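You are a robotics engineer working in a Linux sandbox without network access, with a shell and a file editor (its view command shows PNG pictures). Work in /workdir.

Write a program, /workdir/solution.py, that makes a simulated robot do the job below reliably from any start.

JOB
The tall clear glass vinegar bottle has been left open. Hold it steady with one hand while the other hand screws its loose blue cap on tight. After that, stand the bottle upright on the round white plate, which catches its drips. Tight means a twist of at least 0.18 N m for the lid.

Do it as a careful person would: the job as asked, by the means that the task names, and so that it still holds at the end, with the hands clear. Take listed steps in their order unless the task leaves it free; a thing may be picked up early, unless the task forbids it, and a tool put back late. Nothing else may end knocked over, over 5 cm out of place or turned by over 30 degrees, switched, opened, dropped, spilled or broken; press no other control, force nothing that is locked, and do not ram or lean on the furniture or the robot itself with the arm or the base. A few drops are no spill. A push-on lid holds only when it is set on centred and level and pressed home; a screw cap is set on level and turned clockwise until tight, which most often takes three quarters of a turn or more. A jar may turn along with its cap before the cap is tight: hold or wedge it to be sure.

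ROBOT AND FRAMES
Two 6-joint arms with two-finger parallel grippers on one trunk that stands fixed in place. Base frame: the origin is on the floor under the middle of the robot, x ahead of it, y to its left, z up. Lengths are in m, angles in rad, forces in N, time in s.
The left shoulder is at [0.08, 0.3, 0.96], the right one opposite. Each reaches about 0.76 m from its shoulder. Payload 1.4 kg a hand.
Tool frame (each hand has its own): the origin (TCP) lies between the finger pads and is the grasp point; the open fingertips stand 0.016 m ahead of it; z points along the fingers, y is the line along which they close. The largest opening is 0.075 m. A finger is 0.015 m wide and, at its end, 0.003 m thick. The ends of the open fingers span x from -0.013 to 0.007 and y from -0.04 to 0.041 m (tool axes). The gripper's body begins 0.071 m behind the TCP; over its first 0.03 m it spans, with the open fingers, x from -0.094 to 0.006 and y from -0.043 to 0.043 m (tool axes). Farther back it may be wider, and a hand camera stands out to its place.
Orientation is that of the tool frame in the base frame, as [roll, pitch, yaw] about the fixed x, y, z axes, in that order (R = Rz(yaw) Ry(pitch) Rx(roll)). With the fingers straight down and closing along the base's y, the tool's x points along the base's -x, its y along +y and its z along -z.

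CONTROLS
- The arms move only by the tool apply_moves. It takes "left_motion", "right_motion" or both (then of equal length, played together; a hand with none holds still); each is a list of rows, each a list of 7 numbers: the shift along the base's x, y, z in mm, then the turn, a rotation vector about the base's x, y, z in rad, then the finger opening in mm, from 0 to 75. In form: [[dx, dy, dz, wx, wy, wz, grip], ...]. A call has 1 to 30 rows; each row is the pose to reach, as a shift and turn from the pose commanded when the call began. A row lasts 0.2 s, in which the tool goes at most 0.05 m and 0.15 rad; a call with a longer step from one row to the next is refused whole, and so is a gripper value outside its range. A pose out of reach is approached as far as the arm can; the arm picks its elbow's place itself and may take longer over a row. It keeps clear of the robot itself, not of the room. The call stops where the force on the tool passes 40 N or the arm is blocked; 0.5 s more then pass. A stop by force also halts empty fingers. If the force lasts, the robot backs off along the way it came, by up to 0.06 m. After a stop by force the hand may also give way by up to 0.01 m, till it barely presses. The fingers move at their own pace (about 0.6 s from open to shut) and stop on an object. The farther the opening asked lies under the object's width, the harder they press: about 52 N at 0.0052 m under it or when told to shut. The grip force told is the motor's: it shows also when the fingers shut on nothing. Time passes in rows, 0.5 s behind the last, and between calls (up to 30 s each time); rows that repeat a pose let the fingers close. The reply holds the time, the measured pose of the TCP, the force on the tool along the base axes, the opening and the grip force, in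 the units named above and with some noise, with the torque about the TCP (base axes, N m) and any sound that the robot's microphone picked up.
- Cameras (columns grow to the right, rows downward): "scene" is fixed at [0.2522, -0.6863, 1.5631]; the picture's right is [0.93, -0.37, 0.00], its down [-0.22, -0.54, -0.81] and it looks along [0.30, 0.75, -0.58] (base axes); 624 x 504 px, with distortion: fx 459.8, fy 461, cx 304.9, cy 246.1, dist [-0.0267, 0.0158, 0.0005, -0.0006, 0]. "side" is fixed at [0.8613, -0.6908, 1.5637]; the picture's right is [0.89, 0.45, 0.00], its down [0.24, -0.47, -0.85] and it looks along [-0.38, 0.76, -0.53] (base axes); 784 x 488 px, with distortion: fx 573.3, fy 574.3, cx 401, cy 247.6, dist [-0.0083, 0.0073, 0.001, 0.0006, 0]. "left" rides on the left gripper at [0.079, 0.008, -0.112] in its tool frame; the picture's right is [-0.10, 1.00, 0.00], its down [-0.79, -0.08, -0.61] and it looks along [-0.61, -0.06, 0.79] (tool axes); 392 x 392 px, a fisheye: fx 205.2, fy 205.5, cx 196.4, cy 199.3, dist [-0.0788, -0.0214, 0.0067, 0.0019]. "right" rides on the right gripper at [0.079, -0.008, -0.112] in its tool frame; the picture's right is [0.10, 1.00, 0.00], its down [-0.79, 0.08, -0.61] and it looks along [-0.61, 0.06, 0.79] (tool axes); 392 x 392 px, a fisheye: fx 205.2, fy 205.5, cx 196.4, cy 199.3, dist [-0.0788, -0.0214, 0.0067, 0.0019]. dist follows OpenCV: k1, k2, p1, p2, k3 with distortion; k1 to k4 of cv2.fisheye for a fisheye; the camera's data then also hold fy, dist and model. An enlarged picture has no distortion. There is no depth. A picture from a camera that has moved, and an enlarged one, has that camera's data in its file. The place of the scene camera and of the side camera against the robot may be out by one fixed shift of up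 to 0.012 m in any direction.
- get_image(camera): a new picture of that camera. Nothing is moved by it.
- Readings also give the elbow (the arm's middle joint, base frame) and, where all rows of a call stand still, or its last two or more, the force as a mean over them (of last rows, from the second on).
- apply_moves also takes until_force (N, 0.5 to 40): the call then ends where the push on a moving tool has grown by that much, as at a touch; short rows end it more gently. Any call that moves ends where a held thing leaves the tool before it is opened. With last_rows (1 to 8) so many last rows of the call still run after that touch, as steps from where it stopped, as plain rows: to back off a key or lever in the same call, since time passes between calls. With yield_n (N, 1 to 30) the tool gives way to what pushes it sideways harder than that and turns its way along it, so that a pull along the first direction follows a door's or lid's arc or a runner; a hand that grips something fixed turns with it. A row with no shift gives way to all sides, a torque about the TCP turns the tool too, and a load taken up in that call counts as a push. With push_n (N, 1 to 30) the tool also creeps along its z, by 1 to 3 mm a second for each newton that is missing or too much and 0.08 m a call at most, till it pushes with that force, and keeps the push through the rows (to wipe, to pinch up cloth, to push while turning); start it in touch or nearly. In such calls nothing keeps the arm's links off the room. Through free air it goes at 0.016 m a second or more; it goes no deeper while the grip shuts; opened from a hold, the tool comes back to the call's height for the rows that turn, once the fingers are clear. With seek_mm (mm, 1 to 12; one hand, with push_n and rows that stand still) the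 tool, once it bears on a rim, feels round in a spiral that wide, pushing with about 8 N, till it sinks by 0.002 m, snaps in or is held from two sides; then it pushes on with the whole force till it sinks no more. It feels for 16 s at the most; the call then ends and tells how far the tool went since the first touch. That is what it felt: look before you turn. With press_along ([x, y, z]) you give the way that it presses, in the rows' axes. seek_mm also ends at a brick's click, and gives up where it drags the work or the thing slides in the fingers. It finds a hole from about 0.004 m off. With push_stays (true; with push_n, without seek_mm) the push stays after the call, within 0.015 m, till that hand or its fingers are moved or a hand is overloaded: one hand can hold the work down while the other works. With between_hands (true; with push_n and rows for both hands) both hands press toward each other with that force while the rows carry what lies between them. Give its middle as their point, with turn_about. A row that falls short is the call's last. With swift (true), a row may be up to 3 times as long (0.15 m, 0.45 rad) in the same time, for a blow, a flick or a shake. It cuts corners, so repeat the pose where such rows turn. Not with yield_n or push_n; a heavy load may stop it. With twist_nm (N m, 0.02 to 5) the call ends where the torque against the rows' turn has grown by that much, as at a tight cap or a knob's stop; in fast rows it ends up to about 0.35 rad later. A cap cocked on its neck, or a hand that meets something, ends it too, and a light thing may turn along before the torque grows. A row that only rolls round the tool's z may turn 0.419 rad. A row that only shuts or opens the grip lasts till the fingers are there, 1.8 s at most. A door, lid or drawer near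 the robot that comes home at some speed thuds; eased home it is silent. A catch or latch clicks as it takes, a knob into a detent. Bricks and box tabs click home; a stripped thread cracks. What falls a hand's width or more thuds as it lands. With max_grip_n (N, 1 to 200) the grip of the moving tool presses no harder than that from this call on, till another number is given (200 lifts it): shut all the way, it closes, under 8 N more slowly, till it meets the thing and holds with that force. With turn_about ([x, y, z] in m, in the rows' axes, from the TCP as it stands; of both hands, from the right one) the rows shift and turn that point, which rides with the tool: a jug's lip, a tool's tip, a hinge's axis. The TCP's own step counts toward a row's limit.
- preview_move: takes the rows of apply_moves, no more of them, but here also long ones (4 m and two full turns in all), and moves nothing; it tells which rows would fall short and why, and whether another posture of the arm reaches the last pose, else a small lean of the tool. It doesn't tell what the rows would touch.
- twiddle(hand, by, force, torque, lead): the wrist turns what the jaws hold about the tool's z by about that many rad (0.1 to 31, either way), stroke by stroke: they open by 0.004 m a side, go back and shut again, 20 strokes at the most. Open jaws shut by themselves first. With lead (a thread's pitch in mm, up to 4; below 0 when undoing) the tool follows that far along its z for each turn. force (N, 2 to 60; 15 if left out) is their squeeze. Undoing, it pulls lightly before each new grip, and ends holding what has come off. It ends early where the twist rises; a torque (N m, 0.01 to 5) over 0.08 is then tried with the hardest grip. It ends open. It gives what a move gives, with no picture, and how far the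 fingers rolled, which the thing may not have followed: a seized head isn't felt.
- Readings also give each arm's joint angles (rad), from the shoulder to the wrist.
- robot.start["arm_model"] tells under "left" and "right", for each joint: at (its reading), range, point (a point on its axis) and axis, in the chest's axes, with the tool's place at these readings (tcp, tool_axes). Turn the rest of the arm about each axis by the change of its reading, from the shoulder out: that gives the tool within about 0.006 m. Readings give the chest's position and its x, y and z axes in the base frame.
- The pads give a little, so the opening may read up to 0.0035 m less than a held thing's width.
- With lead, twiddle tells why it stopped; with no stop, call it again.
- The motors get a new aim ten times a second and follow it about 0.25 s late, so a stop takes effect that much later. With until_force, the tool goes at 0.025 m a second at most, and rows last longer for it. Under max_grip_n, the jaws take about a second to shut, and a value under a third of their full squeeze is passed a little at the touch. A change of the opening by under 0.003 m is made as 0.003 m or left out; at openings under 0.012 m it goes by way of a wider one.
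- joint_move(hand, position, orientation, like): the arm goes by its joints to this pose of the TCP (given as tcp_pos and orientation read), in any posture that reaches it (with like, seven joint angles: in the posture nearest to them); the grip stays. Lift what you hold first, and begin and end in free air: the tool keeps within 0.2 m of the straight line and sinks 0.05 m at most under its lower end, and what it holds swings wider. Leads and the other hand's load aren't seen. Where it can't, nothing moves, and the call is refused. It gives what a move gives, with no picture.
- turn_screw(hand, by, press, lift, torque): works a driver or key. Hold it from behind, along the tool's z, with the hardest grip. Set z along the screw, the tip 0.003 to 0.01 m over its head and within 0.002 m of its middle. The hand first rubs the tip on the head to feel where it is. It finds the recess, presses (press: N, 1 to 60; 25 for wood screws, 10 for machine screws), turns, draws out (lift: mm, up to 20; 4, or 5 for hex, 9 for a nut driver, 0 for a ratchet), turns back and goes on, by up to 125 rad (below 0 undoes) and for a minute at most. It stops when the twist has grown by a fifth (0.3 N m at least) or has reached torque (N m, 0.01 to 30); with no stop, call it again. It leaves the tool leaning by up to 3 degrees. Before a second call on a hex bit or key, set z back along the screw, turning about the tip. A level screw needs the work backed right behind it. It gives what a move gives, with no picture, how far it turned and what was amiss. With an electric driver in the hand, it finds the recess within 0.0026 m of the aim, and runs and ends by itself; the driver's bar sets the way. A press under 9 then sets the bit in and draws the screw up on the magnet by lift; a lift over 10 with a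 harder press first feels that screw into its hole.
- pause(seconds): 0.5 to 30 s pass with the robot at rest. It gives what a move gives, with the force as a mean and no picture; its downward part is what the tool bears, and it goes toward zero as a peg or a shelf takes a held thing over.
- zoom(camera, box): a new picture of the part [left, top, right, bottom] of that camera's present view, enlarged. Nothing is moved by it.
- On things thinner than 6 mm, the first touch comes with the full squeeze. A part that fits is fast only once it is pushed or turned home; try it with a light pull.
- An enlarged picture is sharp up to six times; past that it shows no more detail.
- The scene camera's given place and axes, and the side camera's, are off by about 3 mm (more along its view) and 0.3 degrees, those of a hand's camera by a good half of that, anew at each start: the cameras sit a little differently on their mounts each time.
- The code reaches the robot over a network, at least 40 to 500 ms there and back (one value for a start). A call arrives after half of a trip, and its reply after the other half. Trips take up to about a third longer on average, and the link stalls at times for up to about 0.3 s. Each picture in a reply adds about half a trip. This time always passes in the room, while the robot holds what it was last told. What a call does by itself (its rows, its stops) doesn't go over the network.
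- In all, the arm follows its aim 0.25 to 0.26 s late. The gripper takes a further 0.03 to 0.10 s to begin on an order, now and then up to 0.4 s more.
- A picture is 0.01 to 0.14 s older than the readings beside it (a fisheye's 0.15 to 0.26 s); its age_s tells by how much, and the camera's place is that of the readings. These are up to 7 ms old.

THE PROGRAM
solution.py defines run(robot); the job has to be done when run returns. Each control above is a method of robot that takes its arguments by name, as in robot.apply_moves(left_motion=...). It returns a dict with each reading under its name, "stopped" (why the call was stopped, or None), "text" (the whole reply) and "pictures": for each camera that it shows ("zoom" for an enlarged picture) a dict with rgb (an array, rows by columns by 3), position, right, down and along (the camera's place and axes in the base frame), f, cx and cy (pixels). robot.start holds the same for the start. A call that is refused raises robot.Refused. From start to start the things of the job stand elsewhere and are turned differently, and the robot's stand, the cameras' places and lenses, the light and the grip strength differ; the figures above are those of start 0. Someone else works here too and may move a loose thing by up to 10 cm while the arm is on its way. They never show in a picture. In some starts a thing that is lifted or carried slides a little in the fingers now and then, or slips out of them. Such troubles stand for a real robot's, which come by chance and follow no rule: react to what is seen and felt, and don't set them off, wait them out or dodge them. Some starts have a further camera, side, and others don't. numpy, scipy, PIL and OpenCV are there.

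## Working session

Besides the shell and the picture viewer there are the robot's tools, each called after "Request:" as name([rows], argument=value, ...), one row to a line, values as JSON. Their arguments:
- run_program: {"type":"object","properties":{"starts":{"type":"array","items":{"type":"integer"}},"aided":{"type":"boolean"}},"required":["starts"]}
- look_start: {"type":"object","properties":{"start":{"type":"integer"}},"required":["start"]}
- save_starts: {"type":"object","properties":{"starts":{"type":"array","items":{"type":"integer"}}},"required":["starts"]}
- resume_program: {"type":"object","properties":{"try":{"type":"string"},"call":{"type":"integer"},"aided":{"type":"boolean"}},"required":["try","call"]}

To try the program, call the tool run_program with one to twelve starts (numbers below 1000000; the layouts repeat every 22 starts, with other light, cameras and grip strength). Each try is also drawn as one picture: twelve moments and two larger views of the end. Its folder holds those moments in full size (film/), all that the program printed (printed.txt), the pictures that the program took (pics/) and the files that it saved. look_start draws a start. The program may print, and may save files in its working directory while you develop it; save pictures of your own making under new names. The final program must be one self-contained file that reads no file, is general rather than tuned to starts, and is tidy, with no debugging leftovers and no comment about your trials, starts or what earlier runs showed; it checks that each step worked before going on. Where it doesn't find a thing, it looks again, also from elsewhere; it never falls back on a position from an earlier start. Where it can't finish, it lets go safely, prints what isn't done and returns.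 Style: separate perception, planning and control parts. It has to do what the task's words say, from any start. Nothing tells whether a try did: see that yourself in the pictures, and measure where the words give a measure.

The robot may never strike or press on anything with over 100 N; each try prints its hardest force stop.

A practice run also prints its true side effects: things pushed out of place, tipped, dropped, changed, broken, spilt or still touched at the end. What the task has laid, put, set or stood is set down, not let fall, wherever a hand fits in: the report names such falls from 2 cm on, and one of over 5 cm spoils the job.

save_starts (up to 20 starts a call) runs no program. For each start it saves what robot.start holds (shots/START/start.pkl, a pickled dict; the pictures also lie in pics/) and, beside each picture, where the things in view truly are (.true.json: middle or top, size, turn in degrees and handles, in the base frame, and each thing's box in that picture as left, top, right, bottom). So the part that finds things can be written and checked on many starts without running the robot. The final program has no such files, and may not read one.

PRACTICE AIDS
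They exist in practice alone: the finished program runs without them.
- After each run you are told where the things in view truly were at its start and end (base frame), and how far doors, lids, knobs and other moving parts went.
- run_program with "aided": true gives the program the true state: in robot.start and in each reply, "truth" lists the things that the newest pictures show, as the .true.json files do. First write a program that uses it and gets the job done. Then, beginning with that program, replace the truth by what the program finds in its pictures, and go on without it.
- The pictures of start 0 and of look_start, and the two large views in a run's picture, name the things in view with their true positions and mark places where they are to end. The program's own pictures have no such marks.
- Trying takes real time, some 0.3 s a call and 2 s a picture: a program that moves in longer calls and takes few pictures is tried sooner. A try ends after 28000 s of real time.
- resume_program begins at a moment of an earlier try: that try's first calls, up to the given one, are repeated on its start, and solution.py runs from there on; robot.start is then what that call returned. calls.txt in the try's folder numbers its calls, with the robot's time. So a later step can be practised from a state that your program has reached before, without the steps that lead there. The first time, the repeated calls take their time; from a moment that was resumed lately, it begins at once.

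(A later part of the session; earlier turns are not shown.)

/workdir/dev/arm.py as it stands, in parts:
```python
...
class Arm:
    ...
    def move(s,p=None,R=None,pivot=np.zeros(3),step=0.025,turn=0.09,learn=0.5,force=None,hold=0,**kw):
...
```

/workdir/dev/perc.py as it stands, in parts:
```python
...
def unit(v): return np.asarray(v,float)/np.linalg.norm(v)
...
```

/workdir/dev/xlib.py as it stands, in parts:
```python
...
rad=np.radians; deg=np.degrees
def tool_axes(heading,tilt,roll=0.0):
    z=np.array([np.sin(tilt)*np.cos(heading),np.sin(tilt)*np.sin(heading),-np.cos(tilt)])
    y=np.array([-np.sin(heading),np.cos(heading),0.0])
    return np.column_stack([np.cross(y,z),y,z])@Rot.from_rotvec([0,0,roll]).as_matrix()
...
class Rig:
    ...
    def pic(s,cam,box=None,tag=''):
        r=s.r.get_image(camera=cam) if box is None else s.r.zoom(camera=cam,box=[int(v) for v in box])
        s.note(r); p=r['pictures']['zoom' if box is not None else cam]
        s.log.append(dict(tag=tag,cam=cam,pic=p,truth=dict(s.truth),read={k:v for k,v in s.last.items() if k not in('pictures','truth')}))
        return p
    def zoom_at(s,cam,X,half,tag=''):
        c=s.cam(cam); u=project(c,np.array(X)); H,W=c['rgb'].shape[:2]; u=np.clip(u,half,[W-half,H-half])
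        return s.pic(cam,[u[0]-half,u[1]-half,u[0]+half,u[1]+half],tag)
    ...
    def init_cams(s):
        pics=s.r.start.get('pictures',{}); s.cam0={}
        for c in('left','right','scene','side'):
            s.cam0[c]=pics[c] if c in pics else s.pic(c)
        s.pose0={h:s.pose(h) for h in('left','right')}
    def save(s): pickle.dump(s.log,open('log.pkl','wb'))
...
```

Request:
resume_program(try="runs/010_start0", call=98, aided=true)

```text
start 0: the program ran to its end; ended at 259 s after 85 calls; force stops 0; side effects: vinegar is still touched; vinegar/cap is still touched; picture: runs/011_start0/film.png
truly, at the start (base frame, m): vinegar bottle middle [0.607, -0.009, 1.026], turned -33.0 degrees; side plate middle [0.63, 0.262, 0.92], turned 33.0 degrees; lid middle [0.64, -0.18, 0.919], turned -90.0 degrees
truly, at the end (base frame, m): vinegar bottle middle [0.587, -0.092, 1.027], turned -38.0 degrees; side plate middle [0.63, 0.262, 0.92], turned 33.0 degrees; lid middle [0.584, -0.092, 1.138], turned 50.0 degrees; dish brush middle [0.825, 0.02, 0.93], turned -86.0 degrees; sink plug middle [0.84, -0.2, 0.924], turned -90.0 degrees; right hot plate heat dial middle [0.958, -0.01, 0.953], turned to 210.0 degrees (shut 210.0, open 0.0); sponge middle [0.97, -0.215, 0.926]
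truly, parts that move: right hot plate heat dial turns from 210 (shut) to 0 (open) degrees: 210 at the start, 210 to 210 on the way, 210 at the end
[(0.1, -0.04, 60.2), (0.07, -0.06, 50.5), (0.1, 0.02, 40.7), (0.12, 0.06, 30.5), (0.1, 0.03, 20.6)]
rel [  0.3  -0.3 -13.9] 0.42 0.53 truth [0.599, -0.079, 1.027] 0 -33.0 [0.6, -0.079, 1.139] 0 143.0
[(0.08, -0.01, 60.3), (0.04, 0.01, 50.3), (0.11, -0.04, 40.3), (0.13, -0.01, 30.4), (0.09, -0.01, 20.5)]
rel [  1.4   0.6 -13. ] 0.48 0.55 truth [0.599, -0.079, 1.027] 0 -33.0 [0.599, -0.079, 1.138] 0 93.0
[(0.08, 0.01, 60.9), (0.23, -0.05, 50.8), (0.31, -0.14, 41.4), (0.61, -0.43, 31.9), (0.64, -0.47, 22.2)]
rel [  0.4  -0.  -13.9] 0.48 0.65 truth [0.597, -0.08, 1.027] 0 -34.0 [0.597, -0.08, 1.138] 0 54.0
[(0.59, -0.39, 62.1), (0.7, -0.5, 52.3), (0.68, -0.52, 42.4), (0.53, -0.45, 31.6), (0.72, -0.58, 22.1)]
rel [  1.5   0.6 -10.2] 0.23 0.15 truth [0.593, -0.085, 1.027] 1 -37.0 [0.59, -0.085, 1.138] 1 52.0
[(0.59, -0.46, 62.4), (0.6, -0.43, 52.0), (0.68, -0.52, 42.0), (0.57, -0.45, 31.5), (0.74, -0.51, 21.7)]
rel [  0.   0. -13.] 0 0 truth [0.592, -0.086, 1.027] 1 -37.0 [0.589, -0.087, 1.138] 1 51.0
[(0.62, -0.4, 62.4), (0.66, -0.38, 52.1), (0.67, -0.39, 42.0), (0.55, -0.38, 31.0), (0.7, -0.44, 21.4)]
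rel [ -4.9  -3.1 -17.1] 0 0 truth [0.59, -0.088, 1.027] 1 -37.0 [0.588, -0.089, 1.138] 1 51.0
[(0.69, -0.44, 62.5), (0.7, -0.45, 52.1), (0.61, -0.45, 42.2), (0.59, -0.42, 30.8), (0.73, -0.53, 21.1)]
rel [ -9.   -4.6 -37. ] 0 0 truth [0.588, -0.09, 1.027] 1 -38.0 [0.586, -0.091, 1.138] 1 50.0
[(0.72, -0.44, 62.4), (0.67, -0.44, 52.0), (0.71, -0.45, 41.8), (0.53, -0.35, 30.9), (0.78, -0.5, 21.3)]
rel [ -2.8  -2.3 -15.4] 0.15 0 truth [0.587, -0.091, 1.027] 1 -38.0 [0.585, -0.092, 1.138] 1 50.0
[(0.66, -0.48, 62.4), (0.67, -0.41, 52.3), (0.69, -0.49, 41.8), (0.66, -0.44, 31.0), (0.72, -0.49, 21.1)]
rel [ -8.9  -3.8 -32.7] 0 0 truth [0.587, -0.092, 1.027] 1 -38.0 [0.584, -0.092, 1.138] 1 50.0
```

```bash
cd /workdir; cat > dev/e7.py <<'E'
def run(robot):
    g=Rig(robot); g.init_cams(); L=Arm(g,'left'); Rt=Arm(g,'right')
    def tr(n): p=np.array(g.truth[n]['centre']); p[2]=0.91; return p
    B,C=tr('vinegar bottle'),tr('lid'); t0={n:tr(n) for n in('vinegar bottle','lid','side plate')}
    def note(tag):
        for n in t0:
            if np.linalg.norm(tr(n)-t0[n])>0.004: print('MOVED',tag,n,t0[n],tr(n),g.last['clock']); t0[n]=tr(n)
    L.move((0.39,0.3,1.0),tool_axes(0,rad(5))); Rt.move((0.39,-0.3,1.0),tool_axes(0,rad(5)))
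    L.move((0.38,0.3,1.1),tool_axes(rad(-25),rad(65))); Rt.move((0.38,-0.32,1.1),tool_axes(rad(15),rad(55)))
    for cam in('scene','side'):
        if cam not in g.cam0: continue
        g.pic(cam,tag='raw'); note('raw'); f=g.cam0[cam]['f']; d=np.linalg.norm(g.cam0[cam]['position']-B)
        g.zoom_at(cam,tr('vinegar bottle')+[0.004,0.003,0.215],0.05*f/d,'ring'); g.zoom_at(cam,tr('lid')+[0.004,0.003,0.01],0.05*f/d,'cap')
    g.pic('left',tag='ready'); g.pic('right',tag='ready'); B=tr('vinegar bottle')
    h=np.arctan2(B[1]-0.3,B[0]-0.06)-rad(10); RL=tool_axes(h,rad(84)); a=unit(RL[:,2]*[1,1,0])
    for d in(0.13,0.07):
        L.move(B+[0,0,0.125]-a*d,RL); g.pic('left',tag=f'pre{d}'); note(f'left{d}')
        if np.linalg.norm(tr('vinegar bottle')-B)>0.004: break
        g.zoom_at('left',B+[0,0,0.18],45,f'top{d}')
    L.move(B+[0,0,0.125]-a*0.14,RL); L.move((0.38,0.3,1.1),tool_axes(rad(-25),rad(65)))
    C=tr('lid'); RR=tool_axes(rad(30),rad(49))
    Rt.move(C+[0,0,0.06]-RR[:,2]*0.05,RR); g.pic('right',tag='cap'); note('right'); g.zoom_at('right',C,50,'capz')
    g.pic('scene',tag='end'); note('end')
    g.save()
E
sed -i "s/s.cam0\[c\]=pics\[c\] if c in pics else s.pic(c)/s.cam0[c]=pics[c] if c in pics else s.pic(c)/" dev/xlib.py
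cat dev/xlib.py dev/perc.py dev/arm.py dev/e7.py > solution.py
```

```text
(no output)
```

Request:
run_program(starts=[44,45,46,47,48,49,50,51,52,53,54], aided=true)

```text
start 44: the program ran to its end; ended at 25 s after 24 calls; force stops 0; side effects: none; picture: runs/012_start44/film.png
truly, at the start (base frame, m): vinegar bottle middle [0.607, -0.009, 1.026], turned -33.0 degrees; side plate middle [0.63, 0.262, 0.92], turned 33.0 degrees; lid middle [0.64, -0.18, 0.919], turned -90.0 degrees
truly, at the end (base frame, m): vinegar bottle middle [0.607, -0.009, 1.026], turned -33.0 degrees; side plate middle [0.63, 0.262, 0.92], turned 33.0 degrees; lid middle [0.64, -0.18, 0.919], turned -90.0 degrees; sink plug middle [0.84, -0.2, 0.924], turned -90.0 degrees; dish brush middle [0.825, 0.02, 0.93], turned -86.0 degrees; sponge middle [0.97, -0.215, 0.926]; right hot plate heat dial middle [0.958, -0.01, 0.953], turned to 210.0 degrees (shut 210.0, open 0.0)
truly, parts that move: right hot plate heat dial turns from 210 (shut) to 0 (open) degrees: 210 at the start, 210 to 210 on the way, 210 at the end; left hot plate heat dial turns from 210 (shut) to 0 (open) degrees: 210 at the start, 210 to 210 on the way, 210 at the end

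start 45: the program ran to its end; ended at 24 s after 24 calls; force stops 0; side effects: none; picture: runs/012_start45/film.png
truly, at the start (base frame, m): vinegar bottle middle [0.685, -0.051, 1.026], turned 15.0 degrees; side plate middle [0.689, 0.167, 0.92], turned 27.0 degrees; lid middle [0.69, -0.18, 0.919], turned -90.0 degrees
truly, at the end (base frame, m): vinegar bottle middle [0.685, -0.051, 1.026], turned 15.0 degrees; side plate middle [0.689, 0.167, 0.92], turned 27.0 degrees; lid middle [0.69, -0.18, 0.919], turned -90.0 degrees; sink plug middle [0.89, -0.2, 0.924], turned -90.0 degrees; dish brush middle [0.875, 0.02, 0.93], turned -86.0 degrees; sponge middle [1.02, -0.215, 0.926]; right hot plate heat dial middle [1.008, -0.01, 0.953], turned to 210.0 degrees (shut 210.0, open 0.0)
truly, parts that move: right hot plate heat dial turns from 210 (shut) to 0 (open) degrees: 210 at the start, 210 to 210 on the way, 210 at the end; left hot plate heat dial turns from 210 (shut) to 0 (open) degrees: 210 at the start, 210 to 210 on the way, 210 at the end

start 46: the program ran to its end; ended at 36 s after 24 calls; force stops 0; side effects: none; picture: runs/012_start46/film.png
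truly, at the start (base frame, m): vinegar bottle middle [0.572, -0.11, 1.026], turned 64.0 degrees; side plate middle [0.631, 0.134, 0.92], turned -40.0 degrees; lid middle [0.64, -0.23, 0.919], turned -90.0 degrees; sink plug middle [0.84, -0.25, 0.924], turned -90.0 degrees
truly, at the end (base frame, m): vinegar bottle middle [0.572, -0.11, 1.026], turned 64.0 degrees; side plate middle [0.631, 0.134, 0.92], turned -40.0 degrees; lid middle [0.64, -0.23, 0.919], turned -90.0 degrees; sink plug middle [0.84, -0.25, 0.924], turned -90.0 degrees; dish brush middle [0.825, -0.03, 0.93], turned -86.0 degrees; sponge middle [0.97, -0.265, 0.926]; right hot plate heat dial middle [0.958, -0.06, 0.953], turned to 210.0 degrees (shut 210.0, open 0.0)
truly, parts that move: right hot plate heat dial turns from 210 (shut) to 0 (open) degrees: 210 at the start, 210 to 210 on the way, 210 at the end

start 47: the program ran to its end; ended at 27 s after 24 calls; force stops 0; side effects: none; picture: runs/012_start47/film.png
truly, at the start (base frame, m): vinegar bottle middle [0.598, -0.043, 1.026], turned -158.0 degrees; side plate middle [0.658, 0.151, 0.92], turned 168.0 degrees; lid middle [0.64, -0.18, 0.919], turned -90.0 degrees
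truly, at the end (base frame, m): vinegar bottle middle [0.598, -0.043, 1.026], turned -158.0 degrees; side plate middle [0.658, 0.151, 0.92], turned 168.0 degrees; lid middle [0.64, -0.18, 0.919], turned -90.0 degrees; sink plug middle [0.84, -0.2, 0.924], turned -90.0 degrees; dish brush middle [0.825, 0.02, 0.93], turned -86.0 degrees; sponge middle [0.97, -0.215, 0.926]; right hot plate heat dial middle [0.958, -0.01, 0.953], turned to 210.0 degrees (shut 210.0, open 0.0)
truly, parts that move: right hot plate heat dial turns from 210 (shut) to 0 (open) degrees: 210 at the start, 210 to 210 on the way, 210 at the end

start 48: the program ran to its end; ended at 33 s after 24 calls; force stops 0; side effects: none; picture: runs/012_start48/film.png
truly, at the start (base frame, m): vinegar bottle middle [0.613, -0.085, 1.026], turned 76.0 degrees; side plate middle [0.631, 0.21, 0.92], turned 40.0 degrees; lid middle [0.64, -0.23, 0.919], turned -90.0 degrees; sink plug middle [0.84, -0.25, 0.924], turned -90.0 degrees
truly, at the end (base frame, m): vinegar bottle middle [0.613, -0.085, 1.026], turned 76.0 degrees; side plate middle [0.631, 0.21, 0.92], turned 40.0 degrees; lid middle [0.64, -0.23, 0.919], turned -90.0 degrees; sink plug middle [0.84, -0.25, 0.924], turned -90.0 degrees; dish brush middle [0.825, -0.03, 0.93], turned -86.0 degrees; sponge middle [0.97, -0.265, 0.926]; right hot plate heat dial middle [0.958, -0.06, 0.953], turned to 210.0 degrees (shut 210.0, open 0.0)
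truly, parts that move: right hot plate heat dial turns from 210 (shut) to 0 (open) degrees: 210 at the start, 210 to 210 on the way, 210 at the end; left hot plate heat dial turns from 210 (shut) to 0 (open) degrees: 210 at the start, 210 to 210 on the way, 210 at the end

start 49: the program ran to its end; ended at 32 s after 24 calls; force stops 0; side effects: none; picture: runs/012_start49/film.png
truly, at the start (base frame, m): vinegar bottle middle [0.655, -0.065, 1.026], turned -96.0 degrees; side plate middle [0.637, 0.167, 0.92], turned -167.0 degrees; lid middle [0.64, -0.18, 0.919], turned -90.0 degrees
truly, at the end (base frame, m): vinegar bottle middle [0.655, -0.065, 1.026], turned -96.0 degrees; side plate middle [0.637, 0.167, 0.92], turned -167.0 degrees; lid middle [0.64, -0.18, 0.919], turned -90.0 degrees; sink plug middle [0.84, -0.2, 0.924], turned -90.0 degrees; dish brush middle [0.825, 0.02, 0.93], turned -86.0 degrees; sponge middle [0.97, -0.215, 0.926]; right hot plate heat dial middle [0.958, -0.01, 0.953], turned to 210.0 degrees (shut 210.0, open 0.0)
truly, parts that move: right hot plate heat dial turns from 210 (shut) to 0 (open) degrees: 210 at the start, 210 to 210 on the way, 210 at the end; left hot plate heat dial turns from 210 (shut) to 0 (open) degrees: 210 at the start, 210 to 210 on the way, 210 at the end

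start 50: the program ran to its end; ended at 28 s after 24 calls; force stops 0; side effects: none; picture: runs/012_start50/film.png
truly, at the start (base frame, m): vinegar bottle middle [0.65, -0.084, 1.026], turned 48.0 degrees; side plate middle [0.689, 0.128, 0.92], turned -177.0 degrees; lid middle [0.69, -0.18, 0.919], turned -90.0 degrees
truly, at the end (base frame, m): vinegar bottle middle [0.65, -0.084, 1.026], turned 48.0 degrees; side plate middle [0.689, 0.128, 0.92], turned -177.0 degrees; lid middle [0.69, -0.18, 0.919], turned -90.0 degrees; sink plug middle [0.89, -0.2, 0.924], turned -90.0 degrees; dish brush middle [0.875, 0.02, 0.93], turned -86.0 degrees; sponge middle [1.02, -0.215, 0.926]; right hot plate heat dial middle [1.008, -0.01, 0.953], turned to 210.0 degrees (shut 210.0, open 0.0)
truly, parts that move: right hot plate heat dial turns from 210 (shut) to 0 (open) degrees: 210 at the start, 210 to 210 on the way, 210 at the end

start 51: the program ran to its end; ended at 22 s after 24 calls; force stops 0; side effects: none; picture: runs/012_start51/film.png
truly, at the start (base frame, m): vinegar bottle middle [0.635, -0.072, 1.026], turned -110.0 degrees; side plate middle [0.678, 0.232, 0.92], turned 5.0 degrees; lid middle [0.64, -0.23, 0.919], turned -90.0 degrees; sink plug middle [0.84, -0.25, 0.924], turned -90.0 degrees
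truly, at the end (base frame, m): vinegar bottle middle [0.635, -0.072, 1.026], turned -110.0 degrees; side plate middle [0.678, 0.232, 0.92], turned 5.0 degrees; lid middle [0.64, -0.23, 0.919], turned -90.0 degrees; sink plug middle [0.84, -0.25, 0.924], turned -90.0 degrees; dish brush middle [0.825, -0.03, 0.93], turned -86.0 degrees; sponge middle [0.97, -0.265, 0.926]; right hot plate heat dial middle [0.958, -0.06, 0.953], turned to 210.0 degrees (shut 210.0, open 0.0)
truly, parts that move: right hot plate heat dial turns from 210 (shut) to 0 (open) degrees: 210 at the start, 210 to 210 on the way, 210 at the end; left hot plate heat dial turns from 210 (shut) to 0 (open) degrees: 210 at the start, 210 to 210 on the way, 210 at the end

start 52: the program ran to its end; ended at 25 s after 24 calls; force stops 0; side effects: none; picture: runs/012_start52/film.png
truly, at the start (base frame, m): vinegar bottle middle [0.621, -0.055, 1.026], turned 164.0 degrees; side plate middle [0.619, 0.154, 0.92], turned -23.0 degrees; lid middle [0.64, -0.13, 0.919], turned -90.0 degrees; pan cupboard door middle [0.565, 0.129, 0.51], turned to 0.0 degrees (shut 0.0, open 108.0)
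truly, at the end (base frame, m): vinegar bottle middle [0.621, -0.055, 1.026], turned 164.0 degrees; side plate middle [0.619, 0.154, 0.92], turned -23.0 degrees; lid middle [0.64, -0.13, 0.919], turned -90.0 degrees; sink plug middle [0.84, -0.15, 0.924], turned -90.0 degrees; dish brush middle [0.825, 0.07, 0.93], turned -86.0 degrees; sponge middle [0.97, -0.165, 0.926]; right hot plate heat dial middle [0.958, 0.04, 0.953], turned to 210.0 degrees (shut 210.0, open 0.0)
truly, parts that move: pan cupboard door turns from 0 (shut) to 108 (open) degrees: 0 at the start, 0 to 0 on the way, 0 at the end; right hot plate heat dial turns from 210 (shut) to 0 (open) degrees: 210 at the start, 210 to 210 on the way, 210 at the end

start 53: the program ran to its end; ended at 25 s after 24 calls; force stops 0; side effects: none; picture: runs/012_start53/film.png
truly, at the start (base frame, m): vinegar bottle middle [0.624, -0.102, 1.026], turned 12.0 degrees; side plate middle [0.678, 0.186, 0.92], turned -159.0 degrees; lid middle [0.69, -0.18, 0.919], turned -90.0 degrees
truly, at the end (base frame, m): vinegar bottle middle [0.624, -0.102, 1.026], turned 12.0 degrees; side plate middle [0.678, 0.186, 0.92], turned -159.0 degrees; lid middle [0.69, -0.18, 0.919], turned -90.0 degrees; sink plug middle [0.89, -0.2, 0.924], turned -90.0 degrees; dish brush middle [0.875, 0.02, 0.93], turned -86.0 degrees; sponge middle [1.02, -0.215, 0.926]; right hot plate heat dial middle [1.008, -0.01, 0.953], turned to 210.0 degrees (shut 210.0, open 0.0)
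truly, parts that move: right hot plate heat dial turns from 210 (shut) to 0 (open) degrees: 210 at the start, 210 to 210 on the way, 210 at the end

start 54: the program ran to its end; ended at 21 s after 24 calls; force stops 0; side effects: none; picture: runs/012_start54/film.png
truly, at the start (base frame, m): vinegar bottle middle [0.544, 0.077, 1.026], turned 63.0 degrees; side plate middle [0.575, 0.285, 0.92], turned -127.0 degrees; lid middle [0.59, -0.13, 0.919], turned -90.0 degrees; sink plug middle [0.79, -0.15, 0.924], turned -90.0 degrees; pan cupboard door middle [0.515, 0.129, 0.51], turned to 0.0 degrees (shut 0.0, open 108.0); dish cloth middle [0.837, 0.305, 0.916], its own corners [[0.782, 0.204, 0.913], [0.786, 0.204, 0.919], [0.788, 0.404, 0.919], [0.784, 0.404, 0.913]], 52% lying open
truly, at the end (base frame, m): vinegar bottle middle [0.544, 0.077, 1.026], turned 63.0 degrees; side plate middle [0.575, 0.285, 0.92], turned -127.0 degrees; lid middle [0.59, -0.13, 0.919], turned -90.0 degrees; sink plug middle [0.79, -0.15, 0.924], turned -90.0 degrees; dish brush middle [0.775, 0.07, 0.93], turned -86.0 degrees; sponge middle [0.92, -0.165, 0.926]; right hot plate heat dial middle [0.908, 0.04, 0.953], turned to 210.0 degrees (shut 210.0, open 0.0)
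truly, parts that move: pan cupboard door turns from 0 (shut) to 108 (open) degrees: 0 at the start, 0 to 0 on the way, 0 at the end; right hot plate heat dial turns from 210 (shut) to 0 (open) degrees: 210 at the start, 210 to 210 on the way, 210 at the end
```

```bash
cd /workdir; ls; ls dev runs; wc -l dev/*.py; cat dev/xlib.py
```

```text
dev
pics
runs
shots
solution.py
start0
dev:
arm.py
c1.py
c2.py
c3.py
c4.py
c5.py
c6.py
c7.py
c8.py
e1.py
e2.py
e3.py
e4.py
e5.py
e6.py
e7.py
fitx.py
kin.py
m.png
mont.py
perc.py
sheet0.png
sheet12.png
sheet24.png
survey.py
xlib.py
z.png

runs:
003_start0
004_start0
005_start0
006_start0
007_start0
008_start0
008_start1
009_start0
010_start0
011_start0
012_start44
012_start45
012_start46
012_start47
012_start48
012_start49
012_start50
012_start51
012_start52
012_start53
012_start54
   52 dev/arm.py
   16 dev/c1.py
   13 dev/c2.py
   16 dev/c3.py
   12 dev/c4.py
   18 dev/c5.py
   12 dev/c6.py
   13 dev/c7.py
   29 dev/c8.py
   20 dev/e1.py
   40 dev/e2.py
   22 dev/e3.py
   19 dev/e4.py
   28 dev/e5.py
   19 dev/e6.py
   24 dev/e7.py
    4 dev/fitx.py
   37 dev/kin.py
   11 dev/mont.py
  108 dev/perc.py
   15 dev/survey.py
   72 dev/xlib.py
  600 total
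import numpy as np, cv2, pickle
from scipy.spatial.transform import Rotation as Rot
np.set_printoptions(precision=4,suppress=True,linewidth=200)
rad=np.radians; deg=np.degrees
def tool_axes(heading,tilt,roll=0.0):
    z=np.array([np.sin(tilt)*np.cos(heading),np.sin(tilt)*np.sin(heading),-np.cos(tilt)])
    y=np.array([-np.sin(heading),np.cos(heading),0.0])
    return np.column_stack([np.cross(y,z),y,z])@Rot.from_rotvec([0,0,roll]).as_matrix()
def htr(R):
    h=np.arctan2(R[1,2],R[0,2]); t=np.arccos(-R[2,2]); r=Rot.from_matrix(tool_axes(h,t).T@R).as_rotvec()[2]
    return deg([h,t,r]).round(1)
class Rig:
    def __init__(s,robot):
        s.r=robot; s.last=robot.start if 'left_tcp_pos' in robot.start else robot.pause(seconds=0.5); s.grip={h:(round(s.last[h+'_gripper_width']*1000) if s.last[h+'_gripper_force']<3 else 0) for h in('left','right')}; s.log=[]; s.truth={}
        s.note(robot.start)
    def note(s,r):
        for t in r.get('truth',[]) or []:
            if isinstance(t,dict): s.truth[t['name']]=t
    def pose(s,h): return np.array(s.last[h+'_tcp_pos']),Rot.from_euler('xyz',s.last[h+'_orientation']).as_matrix()
    def show(s,h,tag=''):
        p,R=s.pose(h); l=s.last
        print(tag,h,'t',l['clock'],p,htr(R),'F',l[h+'_ft_force'],'M',l[h+'_moment'],'w',l[h+'_gripper_width'],l[h+'_gripper_force'],(l['stopped'] or '')[:70],{k:v for k,v in l.items() if not k.startswith(('stopped','left_','right_','chest','left joints','right joints')) and k not in('stopped','clock','text','pictures','truth','arm_model')} or '')
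    def move(s,goals,step=0.03,turn=0.1,**kw):
        d={}; n=1
        for h,(p,R) in goals.items():
            p0,R0=s.pose(h); dp=np.array(p)-p0 if p is not None else np.zeros(3); w=Rot.from_matrix(R@R0.T).as_rotvec() if R is not None else np.zeros(3)
            d[h]=(dp,w); n=max(n,int(np.ceil(np.linalg.norm(dp)/step)),int(np.ceil(np.linalg.norm(w)/turn)))
        n=min(n,30)
        s.last=s.r.apply_moves(**{h+'_motion':[[*(1000*dp*k/n),*(w*k/n),s.grip[h]] for k in range(1,n+1)] for h,(dp,w) in d.items()},**kw)
    def shift(s,h,dp,w=(0,0,0),n=1,**kw):
        dp=np.array(dp,float); w=np.array(w,float)
        s.last=s.r.apply_moves(**{h+'_motion':[[*(1000*dp*k/n),*(w*k/n),s.grip[h]] for k in range(1,n+1)]},**kw)
    def go(s,h,p,R,tries=3,tol=0.0015,**kw):
        for i in range(tries):
            s.move({h:(p,R)},**kw); p0,R0=s.pose(h)
            e=np.array(p)-p0; w=Rot.from_matrix(R@R0.T).as_rotvec()
            print('   go',h,i,(e*1000).round(1),deg(w).round(1),s.last['stopped'] or '')
            if s.last['stopped'] or (np.linalg.norm(e)<tol and np.linalg.norm(w)<0.015): break
    def fingers(s,h,g,**kw):
        s.grip[h]=g; s.shift(h,(0,0,0),**kw)
    def pic(s,cam,box=None,tag=''):
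        r=s.r.get_image(camera=cam) if box is None else s.r.zoom(camera=cam,box=[int(v) for v in box])
        s.note(r); p=r['pictures']['zoom' if box is not None else cam]
        s.log.append(dict(tag=tag,cam=cam,pic=p,truth=dict(s.truth),read={k:v for k,v in s.last.items() if k not in('pictures','truth')}))
        return p
    def zoom_at(s,cam,X,half,tag=''):
        c=s.cam(cam); u=project(c,np.array(X)); H,W=c['rgb'].shape[:2]; u=np.clip(u,half,[W-half,H-half])
        return s.pic(cam,[u[0]-half,u[1]-half,u[0]+half,u[1]+half],tag)
    def cam(s,cam):
        c=dict(s.cam0[cam])
        if cam in('left','right'):
            p0,R0=s.pose0[cam]; p,R=s.pose(cam); T=R@R0.T
            c['position']=p+T@(c['position']-p0)
            for k in('right','down','along'): c[k]=T@c[k]
        return c
    def init_cams(s):
        pics=s.r.start.get('pictures',{}); s.cam0={}
        for c in('left','right','scene','side'):
            s.cam0[c]=pics[c] if c in pics else s.pic(c)
        s.pose0={h:s.pose(h) for h in('left','right')}
    def save(s): pickle.dump(s.log,open('log.pkl','wb'))
def project(c,X):
    d=(np.asarray(X)-c['position'])@np.array([c['right'],c['down'],c['along']]).T
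    if c.get('model')=='fisheye':
        r=np.hypot(d[...,0],d[...,1]); t=np.arctan2(r,d[...,2]); k=c['dist']; s=t*(1+k[0]*t**2+k[1]*t**4+k[2]*t**6+k[3]*t**8)/np.maximum(r,1e-9)
        x,y=d[...,0]*s,d[...,1]*s
    else:
        x,y=d[...,0]/d[...,2],d[...,1]/d[...,2]
        if 'dist' in c:
            k1,k2,p1,p2,k3=c['dist']; r2=x*x+y*y; g=1+k1*r2+k2*r2**2+k3*r2**3
            x,y=x*g+2*p1*x*y+p2*(r2+2*x*x),y*g+p1*(r2+2*y*y)+2*p2*x*y
    return np.stack([c['cx']+c['f']*x,c['cy']+c.get('fy',c['f'])*y],-1)
```

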